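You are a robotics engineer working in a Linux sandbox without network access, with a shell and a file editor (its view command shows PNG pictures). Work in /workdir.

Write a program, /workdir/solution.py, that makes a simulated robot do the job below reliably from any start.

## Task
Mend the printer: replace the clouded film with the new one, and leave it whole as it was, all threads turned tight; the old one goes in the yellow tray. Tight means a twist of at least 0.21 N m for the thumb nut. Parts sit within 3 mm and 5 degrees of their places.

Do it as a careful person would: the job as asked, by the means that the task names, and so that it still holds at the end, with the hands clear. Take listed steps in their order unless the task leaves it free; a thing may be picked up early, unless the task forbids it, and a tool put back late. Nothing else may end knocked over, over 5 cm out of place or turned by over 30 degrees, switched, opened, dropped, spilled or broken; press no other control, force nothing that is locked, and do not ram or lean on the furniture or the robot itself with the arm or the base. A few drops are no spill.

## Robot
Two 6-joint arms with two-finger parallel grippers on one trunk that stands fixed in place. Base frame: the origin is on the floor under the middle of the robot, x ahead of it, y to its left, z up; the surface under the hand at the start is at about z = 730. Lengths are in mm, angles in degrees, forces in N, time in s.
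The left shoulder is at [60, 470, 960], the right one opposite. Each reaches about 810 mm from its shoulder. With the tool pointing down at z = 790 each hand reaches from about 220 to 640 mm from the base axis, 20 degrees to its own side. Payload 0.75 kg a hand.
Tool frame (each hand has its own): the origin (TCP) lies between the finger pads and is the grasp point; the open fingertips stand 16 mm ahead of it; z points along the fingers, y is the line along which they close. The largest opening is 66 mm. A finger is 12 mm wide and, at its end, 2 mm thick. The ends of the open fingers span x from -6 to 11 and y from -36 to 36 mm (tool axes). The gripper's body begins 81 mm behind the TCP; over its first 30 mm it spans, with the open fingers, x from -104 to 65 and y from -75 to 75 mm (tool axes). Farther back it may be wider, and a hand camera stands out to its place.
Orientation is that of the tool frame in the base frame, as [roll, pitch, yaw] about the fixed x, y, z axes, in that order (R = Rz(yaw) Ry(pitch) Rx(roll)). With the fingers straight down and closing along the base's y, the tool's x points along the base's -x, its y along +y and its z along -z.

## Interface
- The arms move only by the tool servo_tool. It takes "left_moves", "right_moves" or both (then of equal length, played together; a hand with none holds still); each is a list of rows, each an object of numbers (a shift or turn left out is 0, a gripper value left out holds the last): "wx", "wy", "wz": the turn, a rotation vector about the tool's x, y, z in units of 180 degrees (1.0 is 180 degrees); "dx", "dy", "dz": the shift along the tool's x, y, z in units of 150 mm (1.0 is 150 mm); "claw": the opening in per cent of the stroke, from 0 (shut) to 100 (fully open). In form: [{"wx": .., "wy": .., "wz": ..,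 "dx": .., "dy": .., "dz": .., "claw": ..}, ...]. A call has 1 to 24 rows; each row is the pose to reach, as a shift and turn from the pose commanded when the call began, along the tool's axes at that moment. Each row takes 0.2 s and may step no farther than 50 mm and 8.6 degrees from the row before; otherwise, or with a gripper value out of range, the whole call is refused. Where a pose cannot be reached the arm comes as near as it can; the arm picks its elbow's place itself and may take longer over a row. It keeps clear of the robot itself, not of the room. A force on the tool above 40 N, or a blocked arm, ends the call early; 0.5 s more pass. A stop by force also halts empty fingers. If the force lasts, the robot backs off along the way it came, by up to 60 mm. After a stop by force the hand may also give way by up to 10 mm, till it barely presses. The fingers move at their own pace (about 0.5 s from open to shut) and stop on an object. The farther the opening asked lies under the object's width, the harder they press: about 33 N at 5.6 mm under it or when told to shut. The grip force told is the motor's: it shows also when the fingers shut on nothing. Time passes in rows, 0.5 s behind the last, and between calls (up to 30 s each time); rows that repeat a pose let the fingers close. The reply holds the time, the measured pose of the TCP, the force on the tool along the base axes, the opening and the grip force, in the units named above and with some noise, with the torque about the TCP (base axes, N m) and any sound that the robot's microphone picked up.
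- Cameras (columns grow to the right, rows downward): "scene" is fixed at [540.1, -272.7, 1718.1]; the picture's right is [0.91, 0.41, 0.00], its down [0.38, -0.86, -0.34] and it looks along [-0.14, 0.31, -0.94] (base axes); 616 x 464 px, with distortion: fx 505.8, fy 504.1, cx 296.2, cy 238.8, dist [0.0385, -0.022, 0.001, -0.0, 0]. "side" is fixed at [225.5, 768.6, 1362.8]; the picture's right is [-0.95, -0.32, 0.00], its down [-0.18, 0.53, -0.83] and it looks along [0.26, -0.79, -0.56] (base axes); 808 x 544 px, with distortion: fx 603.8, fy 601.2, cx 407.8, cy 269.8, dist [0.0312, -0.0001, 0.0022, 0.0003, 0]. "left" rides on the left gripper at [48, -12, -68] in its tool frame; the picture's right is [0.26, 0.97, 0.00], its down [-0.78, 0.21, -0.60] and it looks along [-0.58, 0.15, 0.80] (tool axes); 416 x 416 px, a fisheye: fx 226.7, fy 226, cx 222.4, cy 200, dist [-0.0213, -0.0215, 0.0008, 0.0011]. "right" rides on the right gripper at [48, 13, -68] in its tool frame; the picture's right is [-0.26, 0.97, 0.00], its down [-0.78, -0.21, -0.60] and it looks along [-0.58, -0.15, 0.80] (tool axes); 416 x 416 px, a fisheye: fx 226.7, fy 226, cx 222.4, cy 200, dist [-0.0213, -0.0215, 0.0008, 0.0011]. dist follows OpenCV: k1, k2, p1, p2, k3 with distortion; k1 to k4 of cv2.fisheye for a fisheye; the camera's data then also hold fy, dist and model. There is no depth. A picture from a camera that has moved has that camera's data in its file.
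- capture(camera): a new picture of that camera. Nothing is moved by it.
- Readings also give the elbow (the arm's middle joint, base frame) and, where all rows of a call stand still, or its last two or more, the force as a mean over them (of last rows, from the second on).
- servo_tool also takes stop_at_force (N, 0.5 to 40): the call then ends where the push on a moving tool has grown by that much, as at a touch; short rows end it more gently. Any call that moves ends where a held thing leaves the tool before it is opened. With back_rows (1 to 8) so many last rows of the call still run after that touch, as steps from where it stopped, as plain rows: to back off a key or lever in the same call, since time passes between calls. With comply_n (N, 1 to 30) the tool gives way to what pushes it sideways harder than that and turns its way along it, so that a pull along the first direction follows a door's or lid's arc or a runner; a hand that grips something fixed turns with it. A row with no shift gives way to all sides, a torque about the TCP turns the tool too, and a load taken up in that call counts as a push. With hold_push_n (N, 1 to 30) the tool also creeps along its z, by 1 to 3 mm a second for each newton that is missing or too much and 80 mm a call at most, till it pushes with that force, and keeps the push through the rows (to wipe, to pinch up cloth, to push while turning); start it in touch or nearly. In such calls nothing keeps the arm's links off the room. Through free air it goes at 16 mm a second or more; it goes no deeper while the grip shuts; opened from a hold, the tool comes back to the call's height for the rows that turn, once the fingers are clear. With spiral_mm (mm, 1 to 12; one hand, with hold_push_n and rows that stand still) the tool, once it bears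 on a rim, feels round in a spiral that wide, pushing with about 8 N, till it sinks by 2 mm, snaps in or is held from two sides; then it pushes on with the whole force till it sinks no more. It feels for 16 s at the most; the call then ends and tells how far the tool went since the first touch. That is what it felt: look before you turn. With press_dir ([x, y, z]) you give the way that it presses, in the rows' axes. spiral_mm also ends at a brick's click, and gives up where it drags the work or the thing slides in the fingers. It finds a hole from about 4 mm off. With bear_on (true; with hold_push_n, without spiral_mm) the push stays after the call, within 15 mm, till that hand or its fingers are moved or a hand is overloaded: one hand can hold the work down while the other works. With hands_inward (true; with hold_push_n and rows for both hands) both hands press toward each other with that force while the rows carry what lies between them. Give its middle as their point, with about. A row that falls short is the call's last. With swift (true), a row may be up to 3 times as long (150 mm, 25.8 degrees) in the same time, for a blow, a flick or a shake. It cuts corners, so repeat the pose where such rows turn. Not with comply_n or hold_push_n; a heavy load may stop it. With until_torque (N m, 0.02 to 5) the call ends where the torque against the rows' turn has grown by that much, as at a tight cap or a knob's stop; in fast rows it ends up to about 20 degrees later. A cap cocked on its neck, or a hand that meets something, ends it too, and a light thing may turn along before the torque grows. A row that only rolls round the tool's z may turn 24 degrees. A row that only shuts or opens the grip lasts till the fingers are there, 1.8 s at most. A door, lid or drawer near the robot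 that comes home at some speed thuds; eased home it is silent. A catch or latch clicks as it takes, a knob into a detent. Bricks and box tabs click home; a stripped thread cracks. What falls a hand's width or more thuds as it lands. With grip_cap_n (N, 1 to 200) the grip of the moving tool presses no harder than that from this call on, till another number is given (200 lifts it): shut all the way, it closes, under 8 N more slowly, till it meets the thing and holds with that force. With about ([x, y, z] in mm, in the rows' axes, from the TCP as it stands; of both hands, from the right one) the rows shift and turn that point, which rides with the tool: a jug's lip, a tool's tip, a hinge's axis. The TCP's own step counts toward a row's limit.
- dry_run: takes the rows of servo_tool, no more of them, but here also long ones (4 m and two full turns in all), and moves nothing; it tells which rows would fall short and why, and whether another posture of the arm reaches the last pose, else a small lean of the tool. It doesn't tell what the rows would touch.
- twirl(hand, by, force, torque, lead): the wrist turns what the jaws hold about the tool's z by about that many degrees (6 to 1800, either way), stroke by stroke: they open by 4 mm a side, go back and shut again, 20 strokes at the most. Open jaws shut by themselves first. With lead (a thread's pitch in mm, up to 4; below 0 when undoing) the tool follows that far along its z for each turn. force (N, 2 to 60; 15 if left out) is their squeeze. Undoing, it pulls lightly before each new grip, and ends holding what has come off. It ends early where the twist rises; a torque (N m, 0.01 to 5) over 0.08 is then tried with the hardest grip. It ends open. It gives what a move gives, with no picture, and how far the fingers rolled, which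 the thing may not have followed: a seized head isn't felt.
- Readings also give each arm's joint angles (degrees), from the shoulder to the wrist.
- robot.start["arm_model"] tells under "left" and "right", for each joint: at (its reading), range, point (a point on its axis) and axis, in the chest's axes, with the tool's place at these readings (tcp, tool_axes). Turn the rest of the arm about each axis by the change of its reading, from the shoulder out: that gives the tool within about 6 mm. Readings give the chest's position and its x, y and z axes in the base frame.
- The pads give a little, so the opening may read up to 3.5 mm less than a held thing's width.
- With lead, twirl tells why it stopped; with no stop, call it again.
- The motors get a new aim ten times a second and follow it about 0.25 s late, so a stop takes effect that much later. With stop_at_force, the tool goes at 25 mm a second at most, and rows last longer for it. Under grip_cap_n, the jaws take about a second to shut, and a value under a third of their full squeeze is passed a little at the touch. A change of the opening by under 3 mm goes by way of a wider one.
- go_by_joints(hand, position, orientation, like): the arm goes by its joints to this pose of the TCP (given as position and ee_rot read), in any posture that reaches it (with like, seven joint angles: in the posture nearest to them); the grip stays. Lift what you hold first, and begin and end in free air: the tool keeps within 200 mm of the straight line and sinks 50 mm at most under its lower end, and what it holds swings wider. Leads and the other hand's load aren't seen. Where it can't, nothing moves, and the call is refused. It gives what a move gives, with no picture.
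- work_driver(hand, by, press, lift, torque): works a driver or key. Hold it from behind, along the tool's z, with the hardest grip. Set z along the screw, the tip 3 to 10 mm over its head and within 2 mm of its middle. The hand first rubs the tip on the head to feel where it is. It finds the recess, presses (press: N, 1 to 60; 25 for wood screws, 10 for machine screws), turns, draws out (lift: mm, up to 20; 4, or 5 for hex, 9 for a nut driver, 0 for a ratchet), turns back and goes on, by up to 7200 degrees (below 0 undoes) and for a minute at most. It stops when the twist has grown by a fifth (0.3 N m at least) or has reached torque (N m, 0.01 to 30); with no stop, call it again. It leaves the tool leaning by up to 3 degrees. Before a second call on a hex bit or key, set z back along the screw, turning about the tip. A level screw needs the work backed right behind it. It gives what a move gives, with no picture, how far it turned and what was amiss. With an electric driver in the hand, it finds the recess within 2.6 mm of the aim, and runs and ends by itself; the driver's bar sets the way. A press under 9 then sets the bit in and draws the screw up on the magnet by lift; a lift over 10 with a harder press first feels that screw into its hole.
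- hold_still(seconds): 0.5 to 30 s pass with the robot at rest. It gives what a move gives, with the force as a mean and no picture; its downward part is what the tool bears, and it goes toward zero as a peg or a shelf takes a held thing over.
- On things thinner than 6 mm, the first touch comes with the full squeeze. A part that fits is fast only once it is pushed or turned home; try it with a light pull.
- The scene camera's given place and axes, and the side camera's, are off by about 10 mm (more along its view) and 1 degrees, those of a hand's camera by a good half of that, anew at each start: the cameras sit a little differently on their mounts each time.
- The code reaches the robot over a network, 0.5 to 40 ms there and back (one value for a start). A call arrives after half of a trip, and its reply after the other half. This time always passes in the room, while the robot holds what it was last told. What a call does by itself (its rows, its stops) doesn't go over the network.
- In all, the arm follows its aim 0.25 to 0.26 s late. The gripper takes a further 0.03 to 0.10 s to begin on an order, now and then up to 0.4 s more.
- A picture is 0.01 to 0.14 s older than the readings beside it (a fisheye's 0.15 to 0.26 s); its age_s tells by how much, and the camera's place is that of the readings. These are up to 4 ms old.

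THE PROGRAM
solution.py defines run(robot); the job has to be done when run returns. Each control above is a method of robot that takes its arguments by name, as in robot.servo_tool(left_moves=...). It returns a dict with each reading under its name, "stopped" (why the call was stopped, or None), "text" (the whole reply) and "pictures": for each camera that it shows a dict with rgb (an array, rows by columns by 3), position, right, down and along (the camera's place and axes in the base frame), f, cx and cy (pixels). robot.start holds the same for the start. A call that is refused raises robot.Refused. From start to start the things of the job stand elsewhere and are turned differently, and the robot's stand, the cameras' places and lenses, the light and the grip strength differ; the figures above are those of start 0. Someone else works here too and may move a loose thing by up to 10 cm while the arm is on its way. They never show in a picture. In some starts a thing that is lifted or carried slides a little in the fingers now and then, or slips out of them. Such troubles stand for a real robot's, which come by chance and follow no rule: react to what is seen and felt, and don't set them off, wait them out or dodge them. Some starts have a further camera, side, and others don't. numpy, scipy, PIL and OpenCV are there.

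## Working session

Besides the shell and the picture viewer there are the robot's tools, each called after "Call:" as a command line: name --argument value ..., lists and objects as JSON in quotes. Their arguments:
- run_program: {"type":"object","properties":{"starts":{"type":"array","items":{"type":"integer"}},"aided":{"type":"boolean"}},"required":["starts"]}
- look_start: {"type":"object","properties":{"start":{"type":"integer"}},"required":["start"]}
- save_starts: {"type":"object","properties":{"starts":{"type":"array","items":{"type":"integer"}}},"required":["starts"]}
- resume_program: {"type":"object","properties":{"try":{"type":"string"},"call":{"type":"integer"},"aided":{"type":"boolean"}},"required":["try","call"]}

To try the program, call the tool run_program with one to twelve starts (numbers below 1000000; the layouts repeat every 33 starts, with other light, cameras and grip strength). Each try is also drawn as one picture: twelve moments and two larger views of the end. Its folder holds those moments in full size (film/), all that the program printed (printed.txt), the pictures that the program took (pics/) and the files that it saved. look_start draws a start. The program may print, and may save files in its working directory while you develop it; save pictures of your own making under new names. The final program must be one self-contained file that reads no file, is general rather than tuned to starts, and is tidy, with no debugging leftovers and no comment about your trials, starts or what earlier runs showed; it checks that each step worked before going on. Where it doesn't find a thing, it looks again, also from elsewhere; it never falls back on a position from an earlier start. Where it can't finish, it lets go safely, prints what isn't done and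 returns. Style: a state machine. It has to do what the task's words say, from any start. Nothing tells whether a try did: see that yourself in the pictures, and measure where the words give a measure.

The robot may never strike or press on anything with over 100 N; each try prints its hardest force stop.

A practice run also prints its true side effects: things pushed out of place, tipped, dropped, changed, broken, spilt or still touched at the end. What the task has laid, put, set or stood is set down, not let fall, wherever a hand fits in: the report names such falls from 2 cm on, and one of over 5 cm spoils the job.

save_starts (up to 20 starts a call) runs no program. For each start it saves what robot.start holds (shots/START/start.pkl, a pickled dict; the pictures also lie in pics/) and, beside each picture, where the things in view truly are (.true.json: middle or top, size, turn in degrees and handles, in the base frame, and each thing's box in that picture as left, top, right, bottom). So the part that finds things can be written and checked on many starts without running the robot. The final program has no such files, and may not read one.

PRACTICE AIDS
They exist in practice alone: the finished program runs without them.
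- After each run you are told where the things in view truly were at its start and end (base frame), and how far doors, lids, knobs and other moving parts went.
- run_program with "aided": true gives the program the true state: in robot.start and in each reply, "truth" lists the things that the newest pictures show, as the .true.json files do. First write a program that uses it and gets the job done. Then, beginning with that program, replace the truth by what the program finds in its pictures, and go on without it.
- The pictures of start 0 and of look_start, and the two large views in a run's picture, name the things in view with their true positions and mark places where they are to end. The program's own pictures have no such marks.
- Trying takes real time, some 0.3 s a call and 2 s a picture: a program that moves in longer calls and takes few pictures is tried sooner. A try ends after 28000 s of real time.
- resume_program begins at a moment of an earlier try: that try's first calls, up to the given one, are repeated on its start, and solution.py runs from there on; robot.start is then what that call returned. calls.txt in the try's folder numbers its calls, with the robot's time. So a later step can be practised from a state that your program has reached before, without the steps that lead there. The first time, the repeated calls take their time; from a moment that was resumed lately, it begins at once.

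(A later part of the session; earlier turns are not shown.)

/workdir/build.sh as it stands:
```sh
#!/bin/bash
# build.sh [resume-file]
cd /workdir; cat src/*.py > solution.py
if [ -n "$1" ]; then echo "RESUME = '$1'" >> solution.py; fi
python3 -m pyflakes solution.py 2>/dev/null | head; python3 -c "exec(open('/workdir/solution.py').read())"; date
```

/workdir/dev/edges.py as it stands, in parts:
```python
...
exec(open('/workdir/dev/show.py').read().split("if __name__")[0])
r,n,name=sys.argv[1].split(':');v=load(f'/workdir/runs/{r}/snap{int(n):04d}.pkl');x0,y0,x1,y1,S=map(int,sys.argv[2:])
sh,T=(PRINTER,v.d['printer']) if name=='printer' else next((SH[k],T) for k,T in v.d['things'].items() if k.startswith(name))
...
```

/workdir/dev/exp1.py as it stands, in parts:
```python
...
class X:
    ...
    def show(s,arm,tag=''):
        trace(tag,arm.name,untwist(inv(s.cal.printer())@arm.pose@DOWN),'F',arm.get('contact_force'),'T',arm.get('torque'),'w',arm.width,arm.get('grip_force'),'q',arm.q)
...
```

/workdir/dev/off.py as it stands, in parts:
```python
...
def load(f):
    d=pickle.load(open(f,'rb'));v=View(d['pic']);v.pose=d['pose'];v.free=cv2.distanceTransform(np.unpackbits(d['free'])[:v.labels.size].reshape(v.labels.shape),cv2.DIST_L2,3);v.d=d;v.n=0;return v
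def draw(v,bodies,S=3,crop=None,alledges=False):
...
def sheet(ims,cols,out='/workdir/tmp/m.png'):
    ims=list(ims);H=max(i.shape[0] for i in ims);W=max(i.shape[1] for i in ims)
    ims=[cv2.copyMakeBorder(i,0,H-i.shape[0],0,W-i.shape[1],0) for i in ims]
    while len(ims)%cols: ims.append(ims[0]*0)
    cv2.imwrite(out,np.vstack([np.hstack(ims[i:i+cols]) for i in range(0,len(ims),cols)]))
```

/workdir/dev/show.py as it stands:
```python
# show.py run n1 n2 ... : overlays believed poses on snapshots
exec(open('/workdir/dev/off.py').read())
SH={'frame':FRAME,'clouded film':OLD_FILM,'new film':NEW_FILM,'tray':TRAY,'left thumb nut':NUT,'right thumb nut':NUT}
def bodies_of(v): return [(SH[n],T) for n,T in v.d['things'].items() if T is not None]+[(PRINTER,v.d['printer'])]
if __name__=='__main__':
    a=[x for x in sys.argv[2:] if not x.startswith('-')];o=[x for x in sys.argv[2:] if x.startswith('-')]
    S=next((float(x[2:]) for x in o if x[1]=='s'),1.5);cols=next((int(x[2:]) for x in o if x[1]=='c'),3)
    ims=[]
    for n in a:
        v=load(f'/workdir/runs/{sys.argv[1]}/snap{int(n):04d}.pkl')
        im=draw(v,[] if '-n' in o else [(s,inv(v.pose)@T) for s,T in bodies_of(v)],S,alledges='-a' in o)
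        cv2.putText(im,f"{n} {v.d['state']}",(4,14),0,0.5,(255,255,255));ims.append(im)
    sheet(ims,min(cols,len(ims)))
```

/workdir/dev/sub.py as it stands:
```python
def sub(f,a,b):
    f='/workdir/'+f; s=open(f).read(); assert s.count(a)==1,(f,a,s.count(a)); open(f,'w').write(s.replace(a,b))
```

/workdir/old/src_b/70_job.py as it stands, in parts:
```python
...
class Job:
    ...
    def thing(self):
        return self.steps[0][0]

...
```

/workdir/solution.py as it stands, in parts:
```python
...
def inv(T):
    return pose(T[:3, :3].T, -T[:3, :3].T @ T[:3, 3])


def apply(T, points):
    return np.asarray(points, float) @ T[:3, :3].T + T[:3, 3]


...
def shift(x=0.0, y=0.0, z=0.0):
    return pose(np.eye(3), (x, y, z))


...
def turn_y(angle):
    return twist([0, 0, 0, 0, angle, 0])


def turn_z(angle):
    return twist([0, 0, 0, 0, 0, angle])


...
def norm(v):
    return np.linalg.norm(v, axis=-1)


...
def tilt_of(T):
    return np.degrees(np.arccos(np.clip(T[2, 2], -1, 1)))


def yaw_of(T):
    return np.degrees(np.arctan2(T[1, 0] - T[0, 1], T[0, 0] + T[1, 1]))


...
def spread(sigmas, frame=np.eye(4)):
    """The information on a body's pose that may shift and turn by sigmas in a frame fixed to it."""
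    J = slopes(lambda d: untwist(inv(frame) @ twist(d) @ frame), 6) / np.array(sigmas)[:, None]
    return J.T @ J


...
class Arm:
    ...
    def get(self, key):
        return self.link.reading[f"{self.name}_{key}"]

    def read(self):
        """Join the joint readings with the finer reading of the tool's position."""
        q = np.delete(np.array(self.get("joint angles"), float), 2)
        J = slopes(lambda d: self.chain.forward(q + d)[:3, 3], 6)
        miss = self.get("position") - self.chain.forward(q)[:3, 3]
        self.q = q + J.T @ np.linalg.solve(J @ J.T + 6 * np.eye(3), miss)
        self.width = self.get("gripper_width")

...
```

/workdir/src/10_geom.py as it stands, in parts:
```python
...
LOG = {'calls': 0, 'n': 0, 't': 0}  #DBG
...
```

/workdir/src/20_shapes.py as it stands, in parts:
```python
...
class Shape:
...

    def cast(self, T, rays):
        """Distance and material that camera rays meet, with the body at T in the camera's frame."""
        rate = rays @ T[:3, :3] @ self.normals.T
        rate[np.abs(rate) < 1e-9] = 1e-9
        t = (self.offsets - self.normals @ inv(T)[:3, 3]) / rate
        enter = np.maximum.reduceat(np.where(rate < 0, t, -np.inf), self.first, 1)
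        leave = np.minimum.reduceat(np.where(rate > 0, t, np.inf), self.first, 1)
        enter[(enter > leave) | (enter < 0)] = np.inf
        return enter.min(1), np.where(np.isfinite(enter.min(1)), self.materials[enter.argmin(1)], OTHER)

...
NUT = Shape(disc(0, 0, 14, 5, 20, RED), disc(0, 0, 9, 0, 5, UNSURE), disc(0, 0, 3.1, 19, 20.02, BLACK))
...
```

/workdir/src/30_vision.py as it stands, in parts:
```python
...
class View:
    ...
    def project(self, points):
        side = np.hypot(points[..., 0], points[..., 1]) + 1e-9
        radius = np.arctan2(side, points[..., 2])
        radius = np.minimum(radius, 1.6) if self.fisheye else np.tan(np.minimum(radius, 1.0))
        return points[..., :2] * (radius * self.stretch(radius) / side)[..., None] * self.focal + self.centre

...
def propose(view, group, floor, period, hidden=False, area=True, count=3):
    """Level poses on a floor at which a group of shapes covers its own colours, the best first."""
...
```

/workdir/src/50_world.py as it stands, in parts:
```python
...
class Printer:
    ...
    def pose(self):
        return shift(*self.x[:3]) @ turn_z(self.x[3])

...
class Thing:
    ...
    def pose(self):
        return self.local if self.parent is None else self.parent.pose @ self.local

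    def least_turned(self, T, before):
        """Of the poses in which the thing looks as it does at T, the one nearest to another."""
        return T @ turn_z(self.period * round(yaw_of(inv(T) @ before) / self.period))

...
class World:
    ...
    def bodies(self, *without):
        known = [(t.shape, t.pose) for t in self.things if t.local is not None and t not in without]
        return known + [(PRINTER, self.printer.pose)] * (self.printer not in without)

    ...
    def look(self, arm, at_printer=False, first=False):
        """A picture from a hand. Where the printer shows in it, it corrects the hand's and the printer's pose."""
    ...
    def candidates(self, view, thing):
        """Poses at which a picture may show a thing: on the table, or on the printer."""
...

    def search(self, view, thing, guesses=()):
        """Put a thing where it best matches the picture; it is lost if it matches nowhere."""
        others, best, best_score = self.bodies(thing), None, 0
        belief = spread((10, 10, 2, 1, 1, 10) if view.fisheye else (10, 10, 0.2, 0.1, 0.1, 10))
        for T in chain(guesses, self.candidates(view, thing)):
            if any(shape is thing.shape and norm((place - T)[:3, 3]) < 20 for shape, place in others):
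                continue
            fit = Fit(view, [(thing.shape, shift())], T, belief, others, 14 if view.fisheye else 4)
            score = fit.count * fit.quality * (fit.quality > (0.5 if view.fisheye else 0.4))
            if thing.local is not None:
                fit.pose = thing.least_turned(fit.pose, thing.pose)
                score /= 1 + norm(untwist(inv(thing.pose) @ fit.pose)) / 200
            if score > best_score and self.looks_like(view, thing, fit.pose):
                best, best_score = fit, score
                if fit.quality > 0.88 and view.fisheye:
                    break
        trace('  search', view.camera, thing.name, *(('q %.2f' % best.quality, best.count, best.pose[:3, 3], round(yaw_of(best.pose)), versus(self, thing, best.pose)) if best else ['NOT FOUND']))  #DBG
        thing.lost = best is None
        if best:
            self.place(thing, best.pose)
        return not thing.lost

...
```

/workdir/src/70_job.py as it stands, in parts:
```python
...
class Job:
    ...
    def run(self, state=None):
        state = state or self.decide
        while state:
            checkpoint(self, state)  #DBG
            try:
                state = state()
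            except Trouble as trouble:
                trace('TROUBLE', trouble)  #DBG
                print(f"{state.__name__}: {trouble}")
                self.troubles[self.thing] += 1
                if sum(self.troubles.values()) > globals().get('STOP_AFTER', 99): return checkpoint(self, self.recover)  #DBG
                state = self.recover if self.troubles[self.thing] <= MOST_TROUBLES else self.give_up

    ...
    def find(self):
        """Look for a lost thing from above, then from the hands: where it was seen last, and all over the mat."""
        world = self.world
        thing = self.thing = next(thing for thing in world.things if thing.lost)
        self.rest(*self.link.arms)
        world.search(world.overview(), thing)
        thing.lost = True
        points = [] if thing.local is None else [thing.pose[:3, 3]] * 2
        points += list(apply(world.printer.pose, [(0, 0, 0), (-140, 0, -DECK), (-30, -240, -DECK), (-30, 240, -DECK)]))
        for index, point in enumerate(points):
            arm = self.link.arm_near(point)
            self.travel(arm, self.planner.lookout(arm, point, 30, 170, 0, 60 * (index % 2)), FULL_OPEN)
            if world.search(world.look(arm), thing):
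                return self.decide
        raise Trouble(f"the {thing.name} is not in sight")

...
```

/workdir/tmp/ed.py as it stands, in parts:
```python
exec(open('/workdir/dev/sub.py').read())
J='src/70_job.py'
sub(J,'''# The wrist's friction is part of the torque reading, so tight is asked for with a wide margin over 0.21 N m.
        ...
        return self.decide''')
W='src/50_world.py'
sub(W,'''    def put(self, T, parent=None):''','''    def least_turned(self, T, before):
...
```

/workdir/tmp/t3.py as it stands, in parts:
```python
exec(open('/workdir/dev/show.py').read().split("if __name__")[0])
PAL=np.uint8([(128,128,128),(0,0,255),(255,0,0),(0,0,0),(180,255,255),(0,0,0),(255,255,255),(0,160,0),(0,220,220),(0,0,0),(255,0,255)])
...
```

View /workdir/tmp/m.png

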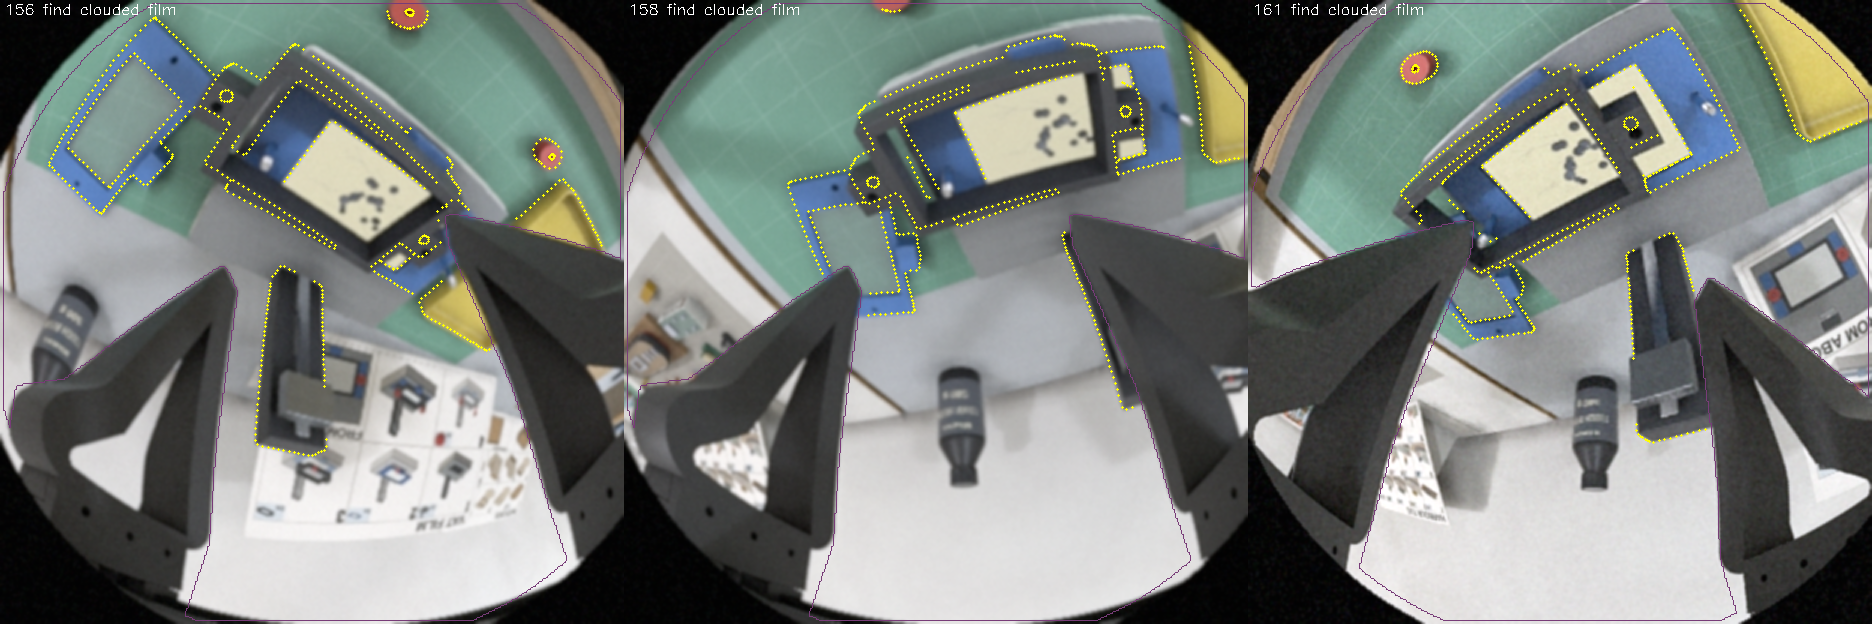

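```bash
cd /workdir && export OMP_NUM_THREADS=1 OPENBLAS_NUM_THREADS=1; cat > tmp/e1.py <<'EOF'
exec(open('/workdir/dev/sub.py').read())
sub('src/20_shapes.py','''    def cast(self, T, rays):''','''    def tipped(self, tilt, bearing):
        """Its pose when tipped toward a bearing, with its middle over the same spot and its lowest point at z = 0."""
        T = turn_z(bearing) @ turn_y(tilt) @ turn_z(-bearing)
        middle = (self.low + self.high) / 2
        return shift(*(middle - apply(T, middle))[:2], -apply(T, self.points)[:, 2].min()) @ T

    def cast(self, T, rays):''')
sub('src/50_world.py','''    def least_turned(self''','''    def tumbles(self):
        """How it may lie after a fall, relative to a level pose."""
        if self.shape is NUT:
            tips = [(0, 0), (180, 0), *product((45, 90), range(15, 360, 30))]
            return [NUT.tipped(*tip) for tip in tips]
        tips = [(0, 0), *product((10, 22), range(0, 360, 45)), *product((40, 60), range(0, 360, 90))]
        return [shift(z=z) @ self.shape.tipped(*tip) for tip in tips for z in (0, 14)]

    def least_turned(self''')
sub('src/50_world.py','''    def search(self, view, thing, guesses=()):
        """Put a thing where it best matches the picture; it is lost if it matches nowhere."""
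        others, best, best_score = self.bodies(thing), None, 0
        belief = spread((10, 10, 2, 1, 1, 10) if view.fisheye else (10, 10, 0.2, 0.1, 0.1, 10))
        for T in chain(guesses, self.candidates(view, thing)):
            if any(shape is thing.shape and norm((place - T)[:3, 3]) < 20 for shape, place in others):
                continue
''','''    def search(self, view, thing, guesses=(), tumbled=False):
        """Put a thing where it best matches the picture; it is lost if it matches nowhere."""
        others, best, best_score = self.bodies(thing), None, 0
        sigmas = (10, 10, 8, 5, 5, 10) if tumbled else (10, 10, 2, 1, 1, 10) if view.fisheye else (10, 10, 0.2, 0.1, 0.1, 10)
        starts = chain(guesses, self.candidates(view, thing))
        if tumbled:
            starts = [T @ tumble for T, tumble in product(starts, thing.tumbles())]
        for T in starts:
            if any(shape is thing.shape and norm((place - T)[:3, 3]) < 20 for shape, place in others):
                continue
            belief = spread(sigmas, inv(T) @ shift(*T[:3, 3]))
''')
sub('src/50_world.py','''                if fit.quality > 0.88 and view.fisheye:''','''                if fit.quality > 0.88 and view.fisheye and not tumbled:''')
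sub('src/50_world.py',"""round(yaw_of(best.pose)), versus""","""round(yaw_of(best.pose)), 'tilt %.0f' % tilt_of(best.pose), versus""")
sub('src/70_job.py','''world.search(world.look(arm), thing):''','''world.search(world.look(arm), thing, tumbled=True):''')
sub('src/70_job.py','''            try:
                state = state()
''','''            if state.__name__ in globals().get('STOP_AT', ()) and self.troubles: return  #DBG
            try:
                state = state()
''')
EOF
python3 tmp/e1.py && ./build.sh && echo "STOP_AFTER=1
STOP_AT=('pick','unscrew')
DROPS=['left thumb nut off']" >> solution.py
```

```text
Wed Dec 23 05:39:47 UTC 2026
```

Call:
run_program --starts '[204,205,206,207,208,209,210,211]' --aided true

```text
start 204: the program ran to its end; ended at 141 s after 78 calls; force stops 0; side effects: none; picture: runs/025_start204/film.png
truly, at the start (base frame, mm): new film middle [306.0, -325.0, 740.0], turned -51.0 degrees; vat frame middle [383.0, -125.0, 809.0], turned -90.0 degrees; thumb nut middle [383.0, -39.0, 832.0], turned -90.0 degrees; thumb nut middle [383.0, -211.0, 832.0], turned -90.0 degrees; clouded film middle [373.0, -125.0, 800.0], turned -90.0 degrees; yellow tray top [355.0, 125.0, 734.0], turned -90.0 degrees; small printer middle [405.0, -125.0, 837.0], turned -90.0 degrees; yellow tray middle [355.0, 125.0, 742.0], turned -90.0 degrees; vat film leaflet middle [631.0, 164.0, 863.0], turned -88.0 degrees
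truly, at the end (base frame, mm): new film middle [306.0, -325.0, 740.0], turned -51.0 degrees; vat frame middle [383.0, -125.0, 809.0], turned -90.0 degrees; thumb nut middle [254.0, -15.0, 740.0], turned 30.0 degrees; thumb nut middle [383.0, -211.0, 832.0], turned -90.0 degrees; clouded film middle [373.0, -125.0, 800.0], turned -90.0 degrees; yellow tray top [355.0, 125.0, 734.0], turned -90.0 degrees; small printer middle [405.0, -125.0, 837.0], turned -90.0 degrees; yellow tray middle [355.0, 125.0, 742.0], turned -90.0 degrees; brown parts box right back ear middle [417.0, 516.0, 731.0], turned to 0.0 degrees (shut 90.0, open 0.0); magnet tin middle [405.0, 410.0, 738.0], turned -98.0 degrees; brown parts box right side middle [333.0, 516.0, 731.0], turned to 0.0 degrees (shut 90.0, open 0.0); brown parts box right lid wing middle [499.0, 527.0, 731.0], turned to 0.0 degrees (shut 90.0, open 0.0); printed van middle [285.0, 415.0, 739.0], turned 10.0 degrees; brown parts box back wall middle [417.0, 620.0, 731.0], turned to -0.0 degrees (shut 90.0, open 0.0); brown parts box middle [333.0, 620.0, 731.0], turned -90.0 degrees; brown parts box right front ear middle [246.0, 516.0, 731.0], turned to -0.0 degrees (shut 90.0, open 0.0)
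truly, parts that move: brown parts box right back ear turns from 90 (shut) to 0 (open) degrees: 0 at the start, 0 to 0 on the way, 0 at the end; brown parts box right side turns from 90 (shut) to 0 (open) degrees: 0 at the start, 0 to 0 on the way, 0 at the end; brown parts box right lid wing turns from 90 (shut) to 0 (open) degrees: 0 at the start, 0 to 0 on the way, 0 at the end; brown parts box back wall turns from 90 (shut) to 0 (open) degrees: -0 at the start, -0 to -0 on the way, -0 at the end; brown parts box right front ear turns from 90 (shut) to 0 (open) degrees: -0 at the start, -0 to -0 on the way, -0 at the end; brown parts box lid turns from 90 (shut) to 0 (open) degrees: -0 at the start, -0 to -0 on the way, -0 at the end; brown parts box front wall turns from 90 (shut) to 0 (open) degrees: -0 at the start, -0 to -0 on the way, -0 at the end; brown parts box wall top turns from 90 (shut) to 0 (open) degrees: -0 at the start, -0 to -0 on the way, -0 at the end
set_down: test drop

start 205: the program ran to its end; ended at 134 s after 78 calls; force stops 0; side effects: none; picture: runs/025_start205/film.png
truly, at the start (base frame, mm): new film middle [383.0, -190.0, 740.0], turned -9.0 degrees; vat frame middle [433.0, 75.0, 809.0], turned -90.0 degrees; thumb nut middle [433.0, 161.0, 832.0], turned -90.0 degrees; thumb nut middle [433.0, -11.0, 832.0], turned -90.0 degrees; clouded film middle [423.0, 75.0, 800.0], turned -90.0 degrees; yellow tray top [405.0, 325.0, 734.0], turned -90.0 degrees; small printer middle [455.0, 75.0, 837.0], turned -90.0 degrees; yellow tray middle [405.0, 325.0, 742.0], turned -90.0 degrees
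truly, at the end (base frame, mm): new film middle [383.0, -190.0, 740.0], turned -9.0 degrees; vat frame middle [433.0, 75.0, 809.0], turned -90.0 degrees; thumb nut middle [283.0, 169.0, 740.0], turned 19.0 degrees; thumb nut middle [433.0, -11.0, 832.0], turned -90.0 degrees; clouded film middle [423.0, 75.0, 800.0], turned -90.0 degrees; yellow tray top [405.0, 325.0, 734.0], turned -90.0 degrees; yellow tray middle [405.0, 325.0, 742.0], turned -90.0 degrees; small printer middle [455.0, 75.0, 837.0], turned -90.0 degrees; deckhouse middle [460.0, -498.0, 747.0], turned -95.0 degrees; ballast block middle [380.0, -525.0, 739.0], turned -82.0 degrees; towing winch middle [550.0, -535.0, 744.0], turned -80.0 degrees; towing bollard middle [545.0, -455.0, 743.0], turned -98.0 degrees
truly, parts that move: brown parts box right side turns from 90 (shut) to 0 (open) degrees: 0 at the start, 0 to 0 on the way, 0 at the end; brown parts box right back ear turns from 90 (shut) to 0 (open) degrees: 0 at the start, 0 to 0 on the way, 0 at the end; brown parts box right front ear turns from 90 (shut) to 0 (open) degrees: -0 at the start, -0 to -0 on the way, -0 at the end; brown parts box right lid wing turns from 90 (shut) to 0 (open) degrees: 0 at the start, 0 to 0 on the way, 0 at the end
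set_down: test drop

start 206: the program ran to its end; ended at 131 s after 80 calls; force stops 0; side effects: none; picture: runs/025_start206/film.png
truly, at the start (base frame, mm): new film middle [387.0, -224.0, 740.0], turned 73.0 degrees; vat frame middle [433.0, 25.0, 809.0], turned -90.0 degrees; thumb nut middle [433.0, 111.0, 832.0], turned -90.0 degrees; thumb nut middle [433.0, -61.0, 832.0], turned -90.0 degrees; clouded film middle [423.0, 25.0, 800.0], turned -90.0 degrees; yellow tray top [405.0, 275.0, 734.0], turned -90.0 degrees; small printer middle [455.0, 25.0, 837.0], turned -90.0 degrees; yellow tray middle [405.0, 275.0, 742.0], turned -90.0 degrees
truly, at the end (base frame, mm): new film middle [387.0, -224.0, 740.0], turned 73.0 degrees; vat frame middle [433.0, 25.0, 809.0], turned -90.0 degrees; thumb nut middle [307.0, 105.0, 740.0], turned 28.0 degrees; thumb nut middle [433.0, -61.0, 832.0], turned -90.0 degrees; clouded film middle [423.0, 25.0, 800.0], turned -90.0 degrees; yellow tray top [405.0, 275.0, 734.0], turned -90.0 degrees; small printer middle [455.0, 25.0, 837.0], turned -90.0 degrees; yellow tray middle [405.0, 275.0, 742.0], turned -90.0 degrees; deckhouse middle [460.0, -548.0, 747.0], turned -95.0 degrees; ballast block middle [380.0, -575.0, 739.0], turned -82.0 degrees; towing bollard middle [545.0, -505.0, 743.0], turned -98.0 degrees; towing winch middle [550.0, -585.0, 744.0], turned -80.0 degrees; vat film leaflet middle [708.0, 288.0, 863.0], turned -92.0 degrees
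truly, parts that move: brown parts box right side turns from 90 (shut) to 0 (open) degrees: 0 at the start, 0 to 0 on the way, 0 at the end; brown parts box right back ear turns from 90 (shut) to 0 (open) degrees: 0 at the start, 0 to 0 on the way, 0 at the end; brown parts box right front ear turns from 90 (shut) to 0 (open) degrees: -0 at the start, -0 to -0 on the way, -0 at the end; brown parts box right lid wing turns from 90 (shut) to 0 (open) degrees: 0 at the start, 0 to 0 on the way, 0 at the end
set_down: test drop

start 207: the program ran to its end; ended at 139 s after 82 calls; force stops 0; side effects: none; picture: runs/025_start207/film.png
truly, at the start (base frame, mm): new film middle [473.0, -336.0, 740.0], turned -20.0 degrees; vat frame middle [383.0, -75.0, 809.0], turned -90.0 degrees; thumb nut middle [383.0, 11.0, 832.0], turned -90.0 degrees; thumb nut middle [383.0, -161.0, 832.0], turned -90.0 degrees; clouded film middle [373.0, -75.0, 800.0], turned -90.0 degrees; yellow tray top [355.0, 175.0, 734.0], turned -90.0 degrees; small printer middle [405.0, -75.0, 837.0], turned -90.0 degrees; yellow tray middle [355.0, 175.0, 742.0], turned -90.0 degrees; vat film leaflet middle [666.0, 99.0, 863.0], turned -106.0 degrees
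truly, at the end (base frame, mm): new film middle [473.0, -336.0, 740.0], turned -20.0 degrees; vat frame middle [383.0, -75.0, 809.0], turned -90.0 degrees; thumb nut middle [288.0, 35.0, 740.0], turned -42.0 degrees; thumb nut middle [383.0, -161.0, 832.0], turned -90.0 degrees; clouded film middle [373.0, -75.0, 800.0], turned -90.0 degrees; yellow tray top [355.0, 175.0, 734.0], turned -90.0 degrees; yellow tray middle [355.0, 175.0, 742.0], turned -90.0 degrees; small printer middle [405.0, -75.0, 837.0], turned -90.0 degrees; deckhouse middle [410.0, -648.0, 747.0], turned -95.0 degrees; towing bollard middle [495.0, -605.0, 743.0], turned -98.0 degrees; ballast block middle [330.0, -675.0, 739.0], turned -82.0 degrees; vat film leaflet middle [666.0, 99.0, 863.0], turned -106.0 degrees; towing winch middle [500.0, -685.0, 744.0], turned -80.0 degrees; printed van middle [285.0, 465.0, 739.0], turned 10.0 degrees
truly, parts that move: brown parts box right back ear turns from 90 (shut) to 0 (open) degrees: 0 at the start, 0 to 0 on the way, 0 at the end; brown parts box right side turns from 90 (shut) to 0 (open) degrees: 0 at the start, 0 to 0 on the way, 0 at the end; brown parts box right lid wing turns from 90 (shut) to 0 (open) degrees: 0 at the start, 0 to 0 on the way, 0 at the end; brown parts box right front ear turns from 90 (shut) to 0 (open) degrees: -0 at the start, -0 to -0 on the way, -0 at the end; brown parts box back wall turns from 90 (shut) to 0 (open) degrees: -0 at the start, -0 to -0 on the way, -0 at the end; brown parts box lid turns from 90 (shut) to 0 (open) degrees: -0 at the start, -0 to -0 on the way, -0 at the end
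set_down: test drop

start 208: the program ran to its end; ended at 287 s after 191 calls; force stops 0; side effects: none; picture: runs/025_start208/film.png
truly, at the start (base frame, mm): new film middle [412.0, -337.0, 740.0], turned 29.0 degrees; vat frame middle [483.0, -75.0, 809.0], turned -90.0 degrees; thumb nut middle [483.0, 11.0, 832.0], turned -90.0 degrees; thumb nut middle [483.0, -161.0, 832.0], turned -90.0 degrees; clouded film middle [473.0, -75.0, 800.0], turned -90.0 degrees; yellow tray top [455.0, 175.0, 734.0], turned -90.0 degrees; small printer middle [505.0, -75.0, 837.0], turned -90.0 degrees; yellow tray middle [455.0, 175.0, 742.0], turned -90.0 degrees
truly, at the end (base frame, mm): new film middle [412.0, -337.0, 740.0], turned 29.0 degrees; vat frame middle [483.0, -74.0, 809.0], turned -90.0 degrees; thumb nut middle [380.0, 9.0, 740.0], turned -6.0 degrees; thumb nut middle [483.0, -160.0, 832.0], turned -90.0 degrees; clouded film middle [473.0, -74.0, 800.0], turned -90.0 degrees; yellow tray top [455.0, 175.0, 734.0], turned -90.0 degrees; small printer middle [505.0, -74.0, 837.0], turned -90.0 degrees; yellow tray middle [455.0, 175.0, 742.0], turned -90.0 degrees; deckhouse middle [510.0, -648.0, 747.0], turned -95.0 degrees; ballast block middle [430.0, -675.0, 739.0], turned -82.0 degrees; towing bollard middle [595.0, -605.0, 743.0], turned -98.0 degrees; vat film leaflet middle [776.0, 142.0, 863.0], turned -90.0 degrees; towing winch middle [600.0, -685.0, 744.0], turned -80.0 degrees
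truly, parts that move: brown parts box right side turns from 90 (shut) to 0 (open) degrees: 0 at the start, 0 to 0 on the way, 0 at the end; brown parts box right front ear turns from 90 (shut) to 0 (open) degrees: -0 at the start, -0 to -0 on the way, -0 at the end; brown parts box right back ear turns from 90 (shut) to 0 (open) degrees: 0 at the start, 0 to 0 on the way, 0 at the end; brown parts box front wall turns from 90 (shut) to 0 (open) degrees: -0 at the start, -0 to -0 on the way, -0 at the end; brown parts box wall top turns from 90 (shut) to 0 (open) degrees: -0 at the start, -0 to -0 on the way, -0 at the end; brown parts box inner wall turns from 90 (shut) to 0 (open) degrees: 0 at the start, 0 to 0 on the way, 0 at the end; brown parts box back wall turns from 90 (shut) to 0 (open) degrees: -0 at the start, -0 to -0 on the way, -0 at the end
set_down: test drop

start 209: the program ran to its end; ended at 157 s after 92 calls; force stops 0; side effects: none; picture: runs/025_start209/film.png
truly, at the start (base frame, mm): new film middle [373.0, -285.0, 740.0], turned 30.0 degrees; vat frame middle [433.0, 25.0, 809.0], turned -90.0 degrees; thumb nut middle [433.0, 111.0, 832.0], turned -90.0 degrees; thumb nut middle [433.0, -61.0, 832.0], turned -90.0 degrees; clouded film middle [423.0, 25.0, 800.0], turned -90.0 degrees; yellow tray top [405.0, 275.0, 734.0], turned -90.0 degrees; small printer middle [455.0, 25.0, 837.0], turned -90.0 degrees; yellow tray middle [405.0, 275.0, 742.0], turned -90.0 degrees
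truly, at the end (base frame, mm): new film middle [373.0, -285.0, 740.0], turned 30.0 degrees; vat frame middle [433.0, 25.0, 809.0], turned -90.0 degrees; thumb nut middle [361.0, 158.0, 744.0], turned 142.0 degrees; thumb nut middle [433.0, -61.0, 832.0], turned -90.0 degrees; clouded film middle [423.0, 25.0, 800.0], turned -90.0 degrees; yellow tray top [405.0, 277.0, 734.0], turned -90.0 degrees; small printer middle [455.0, 25.0, 837.0], turned -90.0 degrees; yellow tray middle [405.0, 277.0, 742.0], turned -90.0 degrees; deckhouse middle [460.0, -548.0, 747.0], turned -95.0 degrees; ballast block middle [380.0, -575.0, 739.0], turned -82.0 degrees; towing bollard middle [545.0, -505.0, 743.0], turned -98.0 degrees; towing winch middle [550.0, -585.0, 744.0], turned -80.0 degrees
truly, parts that move: brown parts box right side turns from 90 (shut) to 0 (open) degrees: 0 at the start, 0 to 0 on the way, 0 at the end; brown parts box right back ear turns from 90 (shut) to 0 (open) degrees: 0 at the start, 0 to 0 on the way, 0 at the end; brown parts box right front ear turns from 90 (shut) to 0 (open) degrees: -0 at the start, -0 to -0 on the way, -0 at the end; brown parts box right lid wing turns from 90 (shut) to 0 (open) degrees: 0 at the start, 0 to 0 on the way, 0 at the end; brown parts box back wall turns from 90 (shut) to 0 (open) degrees: -0 at the start, -0 to -0 on the way, -0 at the end
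set_down: test drop

start 210: the program ran to its end; ended at 129 s after 77 calls; force stops 0; side effects: none; picture: runs/025_start210/film.png
truly, at the start (base frame, mm): new film middle [515.0, -232.0, 740.0], turned -87.0 degrees; vat frame middle [433.0, -25.0, 809.0], turned -90.0 degrees; thumb nut middle [433.0, 61.0, 832.0], turned -90.0 degrees; thumb nut middle [433.0, -111.0, 832.0], turned -90.0 degrees; clouded film middle [423.0, -25.0, 800.0], turned -90.0 degrees; yellow tray top [405.0, 225.0, 734.0], turned -90.0 degrees; small printer middle [455.0, -25.0, 837.0], turned -90.0 degrees; yellow tray middle [405.0, 225.0, 742.0], turned -90.0 degrees; vat film leaflet middle [697.0, 191.0, 863.0], turned -95.0 degrees
truly, at the end (base frame, mm): new film middle [515.0, -232.0, 740.0], turned -87.0 degrees; vat frame middle [433.0, -25.0, 809.0], turned -90.0 degrees; thumb nut middle [324.0, 122.0, 740.0], turned -10.0 degrees; thumb nut middle [433.0, -111.0, 832.0], turned -90.0 degrees; clouded film middle [423.0, -25.0, 800.0], turned -90.0 degrees; yellow tray top [405.0, 225.0, 734.0], turned -90.0 degrees; yellow tray middle [405.0, 225.0, 742.0], turned -90.0 degrees; small printer middle [455.0, -25.0, 837.0], turned -90.0 degrees; deckhouse middle [460.0, -598.0, 747.0], turned -95.0 degrees; towing bollard middle [545.0, -555.0, 743.0], turned -98.0 degrees; vat film leaflet middle [697.0, 191.0, 863.0], turned -95.0 degrees; towing winch middle [550.0, -635.0, 744.0], turned -80.0 degrees; printed van middle [335.0, 515.0, 739.0], turned 10.0 degrees; magnet tin middle [455.0, 510.0, 738.0], turned -98.0 degrees
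truly, parts that move: brown parts box right side turns from 90 (shut) to 0 (open) degrees: 0 at the start, 0 to 0 on the way, 0 at the end; brown parts box right back ear turns from 90 (shut) to 0 (open) degrees: 0 at the start, 0 to 0 on the way, 0 at the end; brown parts box right front ear turns from 90 (shut) to 0 (open) degrees: -0 at the start, -0 to -0 on the way, -0 at the end; brown parts box right lid wing turns from 90 (shut) to 0 (open) degrees: 0 at the start, 0 to 0 on the way, 0 at the end; brown parts box back wall turns from 90 (shut) to 0 (open) degrees: -0 at the start, -0 to -0 on the way, -0 at the end; brown parts box front wall turns from 90 (shut) to 0 (open) degrees: -0 at the start, -0 to -0 on the way, -0 at the end; brown parts box lid turns from 90 (shut) to 0 (open) degrees: -0 at the start, -0 to -0 on the way, -0 at the end
set_down: test drop

start 211: the program ran to its end; ended at 2531 s after 939 calls; force stops 0; side effects: none; picture: runs/025_start211/film.png
truly, at the start (base frame, mm): new film middle [533.0, -339.0, 740.0], turned 79.0 degrees; vat frame middle [433.0, -125.0, 809.0], turned -90.0 degrees; thumb nut middle [433.0, -39.0, 832.0], turned -90.0 degrees; thumb nut middle [433.0, -211.0, 832.0], turned -90.0 degrees; clouded film middle [423.0, -125.0, 800.0], turned -90.0 degrees; yellow tray top [405.0, 125.0, 734.0], turned -90.0 degrees; yellow tray middle [405.0, 125.0, 742.0], turned -90.0 degrees; small printer middle [455.0, -125.0, 837.0], turned -90.0 degrees; vat film leaflet middle [725.0, 132.0, 863.0], turned -98.0 degrees; printed van middle [335.0, 415.0, 739.0], turned 10.0 degrees; towing bollard middle [545.0, -655.0, 743.0], turned -98.0 degrees; magnet tin middle [455.0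, 410.0, 738.0], turned -98.0 degrees; deckhouse middle [460.0, -698.0, 747.0], turned -95.0 degrees; sealed resin bottle middle [790.0, -350.0, 822.0], turned -98.0 degrees
truly, at the end (base frame, mm): new film middle [533.0, -339.0, 740.0], turned 79.0 degrees; vat frame middle [433.0, -125.0, 809.0], turned -90.0 degrees; thumb nut middle [347.0, -1.0, 740.0], turned -86.0 degrees; thumb nut middle [433.0, -211.0, 832.0], turned -90.0 degrees; clouded film middle [423.0, -125.0, 800.0], turned -90.0 degrees; yellow tray top [405.0, 125.0, 734.0], turned -90.0 degrees; yellow tray middle [405.0, 125.0, 742.0], turned -90.0 degrees; small printer middle [455.0, -125.0, 837.0], turned -90.0 degrees; printed van middle [335.0, 415.0, 739.0], turned 10.0 degrees; magnet tin middle [455.0, 410.0, 738.0], turned -98.0 degrees; vat film leaflet middle [725.0, 132.0, 863.0], turned -98.0 degrees; deckhouse middle [460.0, -698.0, 747.0], turned -95.0 degrees; towing bollard middle [545.0, -655.0, 743.0], turned -98.0 degrees; ballast block middle [380.0, -725.0, 739.0], turned -82.0 degrees; brown parts box right side middle [383.0, 516.0, 731.0], turned to 0.0 degrees (shut 90.0, open 0.0); brown parts box right back ear middle [467.0, 516.0, 731.0], turned to 0.0 degrees (shut 90.0, open 0.0)
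truly, parts that move: brown parts box right side turns from 90 (shut) to 0 (open) degrees: 0 at the start, 0 to 0 on the way, 0 at the end; brown parts box right back ear turns from 90 (shut) to 0 (open) degrees: 0 at the start, 0 to 0 on the way, 0 at the end; brown parts box right front ear turns from 90 (shut) to 0 (open) degrees: -0 at the start, -0 to -0 on the way, -0 at the end; brown parts box back wall turns from 90 (shut) to 0 (open) degrees: -0 at the start, -0 to -0 on the way, -0 at the end; brown parts box right lid wing turns from 90 (shut) to 0 (open) degrees: 0 at the start, 0 to 0 on the way, 0 at the end; brown parts box front wall turns from 90 (shut) to 0 (open) degrees: -0 at the start, -0 to -0 on the way, -0 at the end; brown parts box wall top turns from 90 (shut) to 0 (open) degrees: -0 at the start, -0 to -0 on the way, -0 at the end
set_down: test drop
find: the left thumb nut is not in sight
```

```bash
cd /workdir && export OMP_NUM_THREADS=1 OPENBLAS_NUM_THREADS=1; for s in 204 205 206 207 208 209 210 211; do echo == $s; grep -A60 -m1 "DROP" runs/025_start$s/log.txt | grep "DROP\|search.*left thumb" | head -7 | cut -c1-150; done; python3 dev/show.py 025_start211 73 75 -c2 -s1.5
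```

```text
== 204
[66 121s] DROP left thumb nut off [-128.06  110.42  -34.67]
[75 132s]   search scene left thumb nut NOT FOUND
[77 137s]   search right left thumb nut q 0.98 44 [259.38 -13.02 729.51] 121 tilt 4 err [ 5.1  1.3 -0.5] 1 tilt 0
== 205
[66 115s] DROP left thumb nut off [-149.6    93.51   35.23]
[75 125s]   search scene left thumb nut q 1.00 16 [289.19 170.55 729.63] 120 tilt 0 err [ 6.2  1.5 -0.4] 11 tilt 0
[77 130s]   search left left thumb nut q 0.96 46 [290.95 166.66 725.29] 118 tilt 3 err [ 7.5 -2.  -4.7] 9 tilt 0
[78 130s]   search scene left thumb nut q 1.00 17 [290.12 170.87 725.29] 119 tilt 3 err [ 6.7  2.2 -4.7] 10 tilt 0
== 206
[68 113s] DROP left thumb nut off [-124.55   79.54   60.96]
[77 124s]   search scene left thumb nut q 1.00 31 [301.3  107.1  728.27] 120 tilt 0 err [-5.7  2.1 -1.7] 2 tilt 0
[79 127s]   search left left thumb nut q 1.00 47 [302.43 106.73 727.03] 119 tilt 2 err [-4.7  2.  -3. ] 1 tilt 0
[80 127s]   search scene left thumb nut q 1.00 31 [301.3  106.66 727.03] 120 tilt 2 err [-5.8  2.  -3. ] 2 tilt 0
== 207
[70 119s] DROP left thumb nut off [-94.01 108.86  77.4 ]
[79 129s]   search scene left thumb nut q 0.93 13 [291.05  34.86 728.66] 60 tilt 0 err [ 3.1 -0.1 -1.3] 12 tilt 0
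[81 134s]   search left left thumb nut q 0.93 42 [292.56  33.58 726.22] 62 tilt 2 err [ 4.3 -1.2 -3.8] 14 tilt 0
[82 134s]   search scene left thumb nut q 0.93 13 [290.58  34.52 726.22] 63 tilt 2 err [ 2.4 -0.3 -3.8] 15 tilt 0
== 208
[179 266s] DROP left thumb nut off [-103.46   81.57   66.23]
[188 278s]   search scene left thumb nut q 1.00 16 [387.16   5.83 728.68] 90 tilt 0 err [ 7.2 -3.2 -1.3] 6 tilt 0
[190 282s]   search left left thumb nut q 1.00 46 [387.73   5.12 727.38] 88 tilt 1 err [ 7.6 -3.8 -2.6] 4 tilt 0
== 209
[74 121s] DROP left thumb nut off [-45.47  82.32  60.3 ]
[83 131s]   search scene left thumb nut NOT FOUND
[85 135s]   search left left thumb nut NOT FOUND
[87 141s]   search left left thumb nut NOT FOUND
[89 147s]   search left left thumb nut NOT FOUND
[91 154s]   search left left thumb nut q 0.90 36 [362.43 169.79 738.78] 97 tilt 88 err [-4.7  3.9 -4.9] 15 tilt 90
[92 154s]   search scene left thumb nut q 1.00 8 [360.85 169.04 738.78] 96 tilt 88 err [-6.4  3.3 -4.9] 14 tilt 90
== 210
[65 110s] DROP left thumb nut off [-17.48  85.49  61.18]
[74 120s]   search scene left thumb nut q 0.97 28 [326.51 120.08 728.85] 121 tilt 0 err [ 2.5 -1.9 -1.1] 11 tilt 0
[76 124s]   search left left thumb nut q 0.65 17 [329.27 133.81 743.23] 122 tilt 92 err [2.9 2.1 2.8] 12 tilt 0
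[77 124s]   search scene left thumb nut q 1.00 27 [326.43 120.1  728.76] 121 tilt 0 err [ 2.4 -1.9 -1.2] 11 tilt 0
== 211
[66 113s] DROP left thumb nut off [-94.63  94.72  64.17]
[75 127s]   search scene left thumb nut NOT FOUND
[77 132s]   search right left thumb nut NOT FOUND
[79 137s]   search right left thumb nut NOT FOUND
[81 144s]   search right left thumb nut NOT FOUND
[83 150s]   search right left thumb nut NOT FOUND
[85 155s]   search right left thumb nut NOT FOUND
```

```bash
cd /workdir && export OMP_NUM_THREADS=1 OPENBLAS_NUM_THREADS=1; cat > dev/show2.py <<'EOF'
# show2.py run:n ... 
exec(open('/workdir/dev/show.py').read().split("if __name__")[0])
ims=[]
for a in sys.argv[1:]:
    r,n=a.split(':');v=load(f'/workdir/runs/{r}/snap{int(n):04d}.pkl')
    im=draw(v,[(s,inv(v.pose)@T) for s,T in bodies_of(v)],1.1)[:457,:457]
    cv2.putText(im,a,(4,14),0,0.5,(255,255,255));ims.append(im)
sheet(ims,4)
EOF
python3 dev/show2.py 025_start211:{77,79,81,83} 025_start209:{85,87,91} 025_start210:76
```

```text
(no output)
```

View /workdir/tmp/m.png

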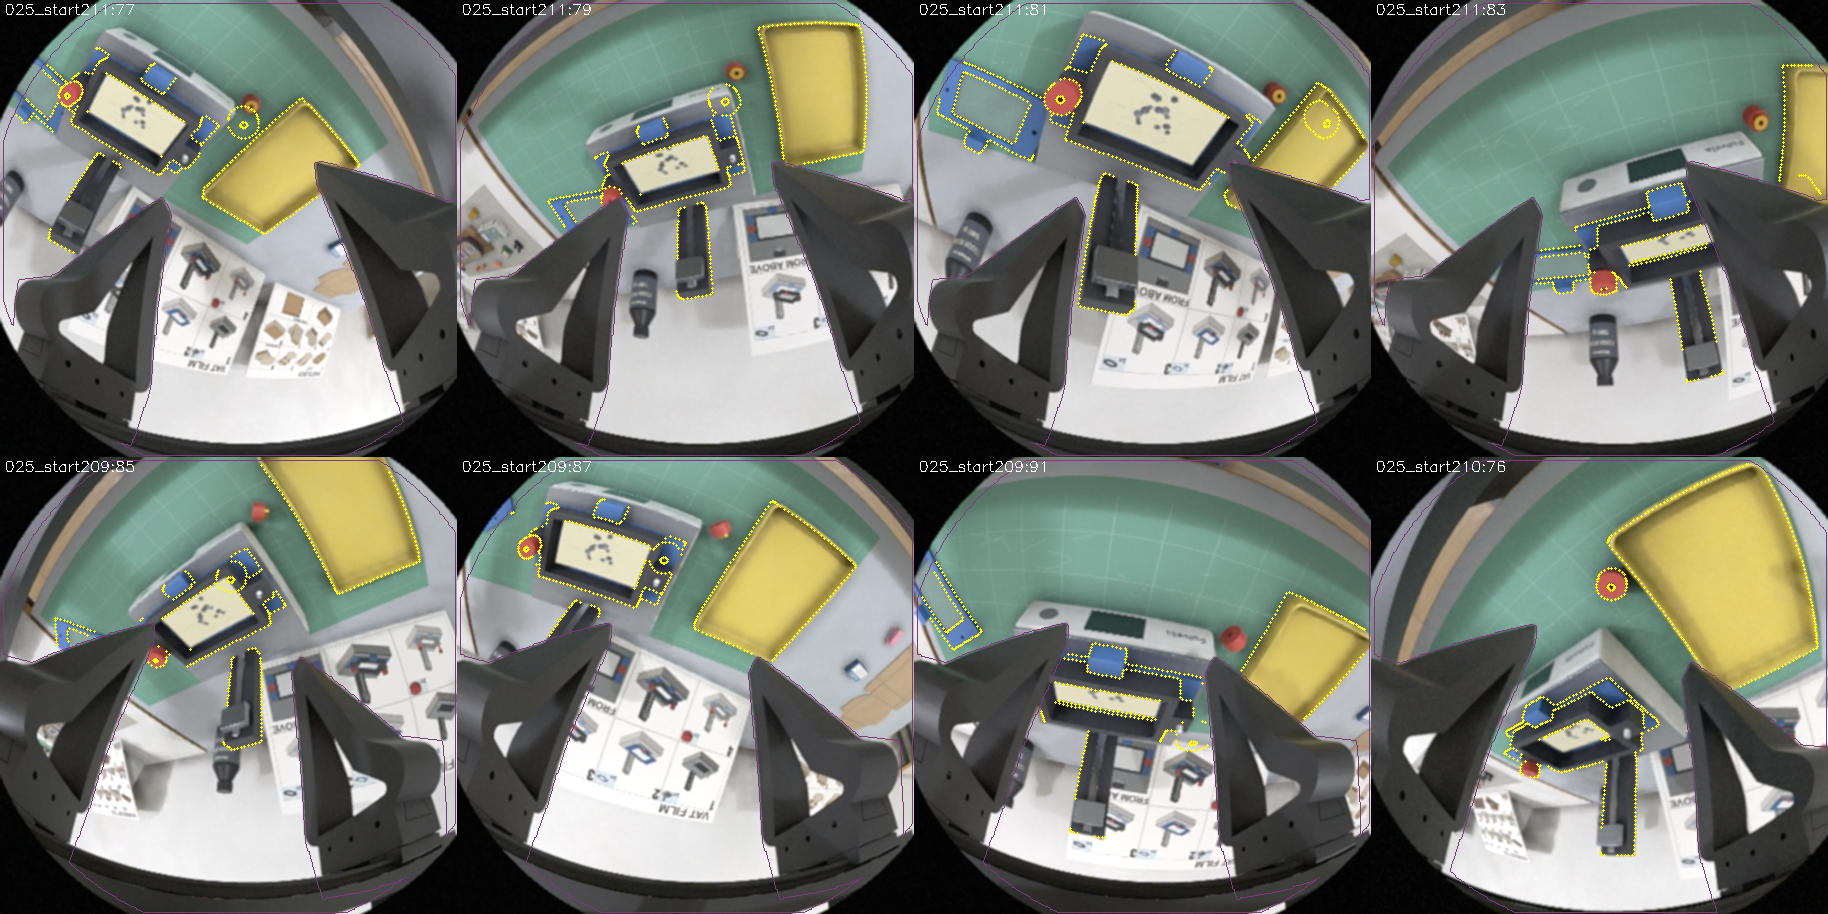

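```bash
cd /workdir && export OMP_NUM_THREADS=1 OPENBLAS_NUM_THREADS=1; cat dev/off.py; cat > tmp/t6.py <<'EOF'
exec(open('/workdir/dev/show.py').read().split("if __name__")[0])
ims=[]
PAL=np.uint8([(128,128,128),(0,0,255),(255,0,0),(0,0,0),(180,255,255),(0,0,0),(255,255,255),(0,160,0),(0,220,220),(0,0,0),(255,0,255)])
for a in '025_start211:75 025_start211:79 025_start211:81 025_start211:83 025_start209:83 025_start209:85 025_start209:87 025_start209:91 025_start210:76 025_start204:75'.split():
    r,n=a.split(':');v=load(f'/workdir/runs/{r}/snap{int(n):04d}.pkl')
    t=[t for t in v.d['truth'] if t['name']=='thumb nut' and t['centre'][2]<800][0]
    p=v.project(apply(inv(v.pose),t['centre'])).astype(int)
    out=[]
    for T in propose(v,[(NUT,shift())],729,30): out.append((np.round(T[:2,3]-t['centre'][:2]),round(float(LOG['score']),2)))
    print(a,t['tilt'],out)
    s=np.s_[p[1]-22:p[1]+22,p[0]-22:p[0]+22]
    ims.append(cv2.resize(np.vstack([np.clip(v.image[s][...,::-1],0,255).astype(np.uint8),PAL[v.labels[s]]]),None,fx=4,fy=4,interpolation=cv2.INTER_NEAREST))
sheet(ims,10)
EOF
python3 tmp/t6.py
```

```text
import glob
for f in sorted(glob.glob('/workdir/src/*.py')): exec(compile(open(f).read(),f,'exec'))
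def load(f):
    d=pickle.load(open(f,'rb'));v=View(d['pic']);v.pose=d['pose'];v.free=cv2.distanceTransform(np.unpackbits(d['free'])[:v.labels.size].reshape(v.labels.shape),cv2.DIST_L2,3);v.d=d;v.n=0;return v
def draw(v,bodies,S=3,crop=None,alledges=False):
    im=cv2.resize((255*(np.clip(v.image,0,255)/255)**0.75).astype(np.uint8)[...,::-1],None,fx=S,fy=S,interpolation=cv2.INTER_CUBIC)
    cs,_=cv2.findContours(cv2.resize((v.free>0).astype(np.uint8),None,fx=S,fy=S,interpolation=0),cv2.RETR_LIST,cv2.CHAIN_APPROX_NONE);cv2.drawContours(im,cs,-1,(120,60,120),1)
    for sh,T in bodies:
        if alledges:
            p=(apply(T,sh.edges)[:,:1]*np.linspace(0,1,40)[:,None]+apply(T,sh.edges)[:,1:]*np.linspace(1,0,40)[:,None]).reshape(-1,3)
            d=cast(bodies,p/norm(p)[:,None])[0];px=v.project(p[d>norm(p)-0.5])
        else: px=visible_edges(v,sh,T,bodies)[1]
        for x,y in px: cv2.circle(im,(int((x+.5)*S),int((y+.5)*S)),1,(0,255,255),-1)
    if crop: x,y,r=[int(c*S) for c in crop];im=cv2.copyMakeBorder(im,r,r,r,r,0)[y:y+2*r,x:x+2*r]
    return im
def sheet(ims,cols,out='/workdir/tmp/m.png'):
    ims=list(ims);H=max(i.shape[0] for i in ims);W=max(i.shape[1] for i in ims)
    ims=[cv2.copyMakeBorder(i,0,H-i.shape[0],0,W-i.shape[1],0) for i in ims]
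    while len(ims)%cols: ims.append(ims[0]*0)
    cv2.imwrite(out,np.vstack([np.hstack(ims[i:i+cols]) for i in range(0,len(ims),cols)]))
025_start211:75 180 [(array([307., 124.]), 0.45), (array([16., -8.]), 0.44), (array([   1., -491.]), 0.43)]
025_start211:79 180 [(array([337., -23.]), 0.58), (array([  88., -476.]), 0.48), (array([289.,   7.]), 0.42)]
025_start211:81 180 [(array([346.,  91.]), 0.61), (array([334.,  -2.]), 0.55), (array([ 424., -473.]), 0.44)]
025_start211:83 180 [(array([58., 37.]), 0.4), (array([-158., -152.]), 0.4), (array([  22., -194.]), 0.39)]
025_start209:83 90 [(array([188., -80.]), 0.44), (array([350., -77.]), 0.43), (array([362., -23.]), 0.43)]
025_start209:85 90 [(array([ 311., -149.]), 0.5), (array([ 398., -473.]), 0.44), (array([ 293., -476.]), 0.42)]
025_start209:87 90 [(array([326., -53.]), 0.59), (array([413., -98.]), 0.45), (array([  20., -119.]), 0.42)]
025_start209:91 90 [(array([380., -26.]), 0.57), (array([401.,  58.]), 0.46), (array([ 113., -473.]), 0.44)]
025_start210:76 0 [(array([ 366., -146.]), 0.63), (array([345., 100.]), 0.45), (array([153., -71.]), 0.42)]
025_start204:75 0 [(array([400., 432.]), 0.49), (array([73., 54.]), 0.46), (array([130.,  54.]), 0.44)]
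```

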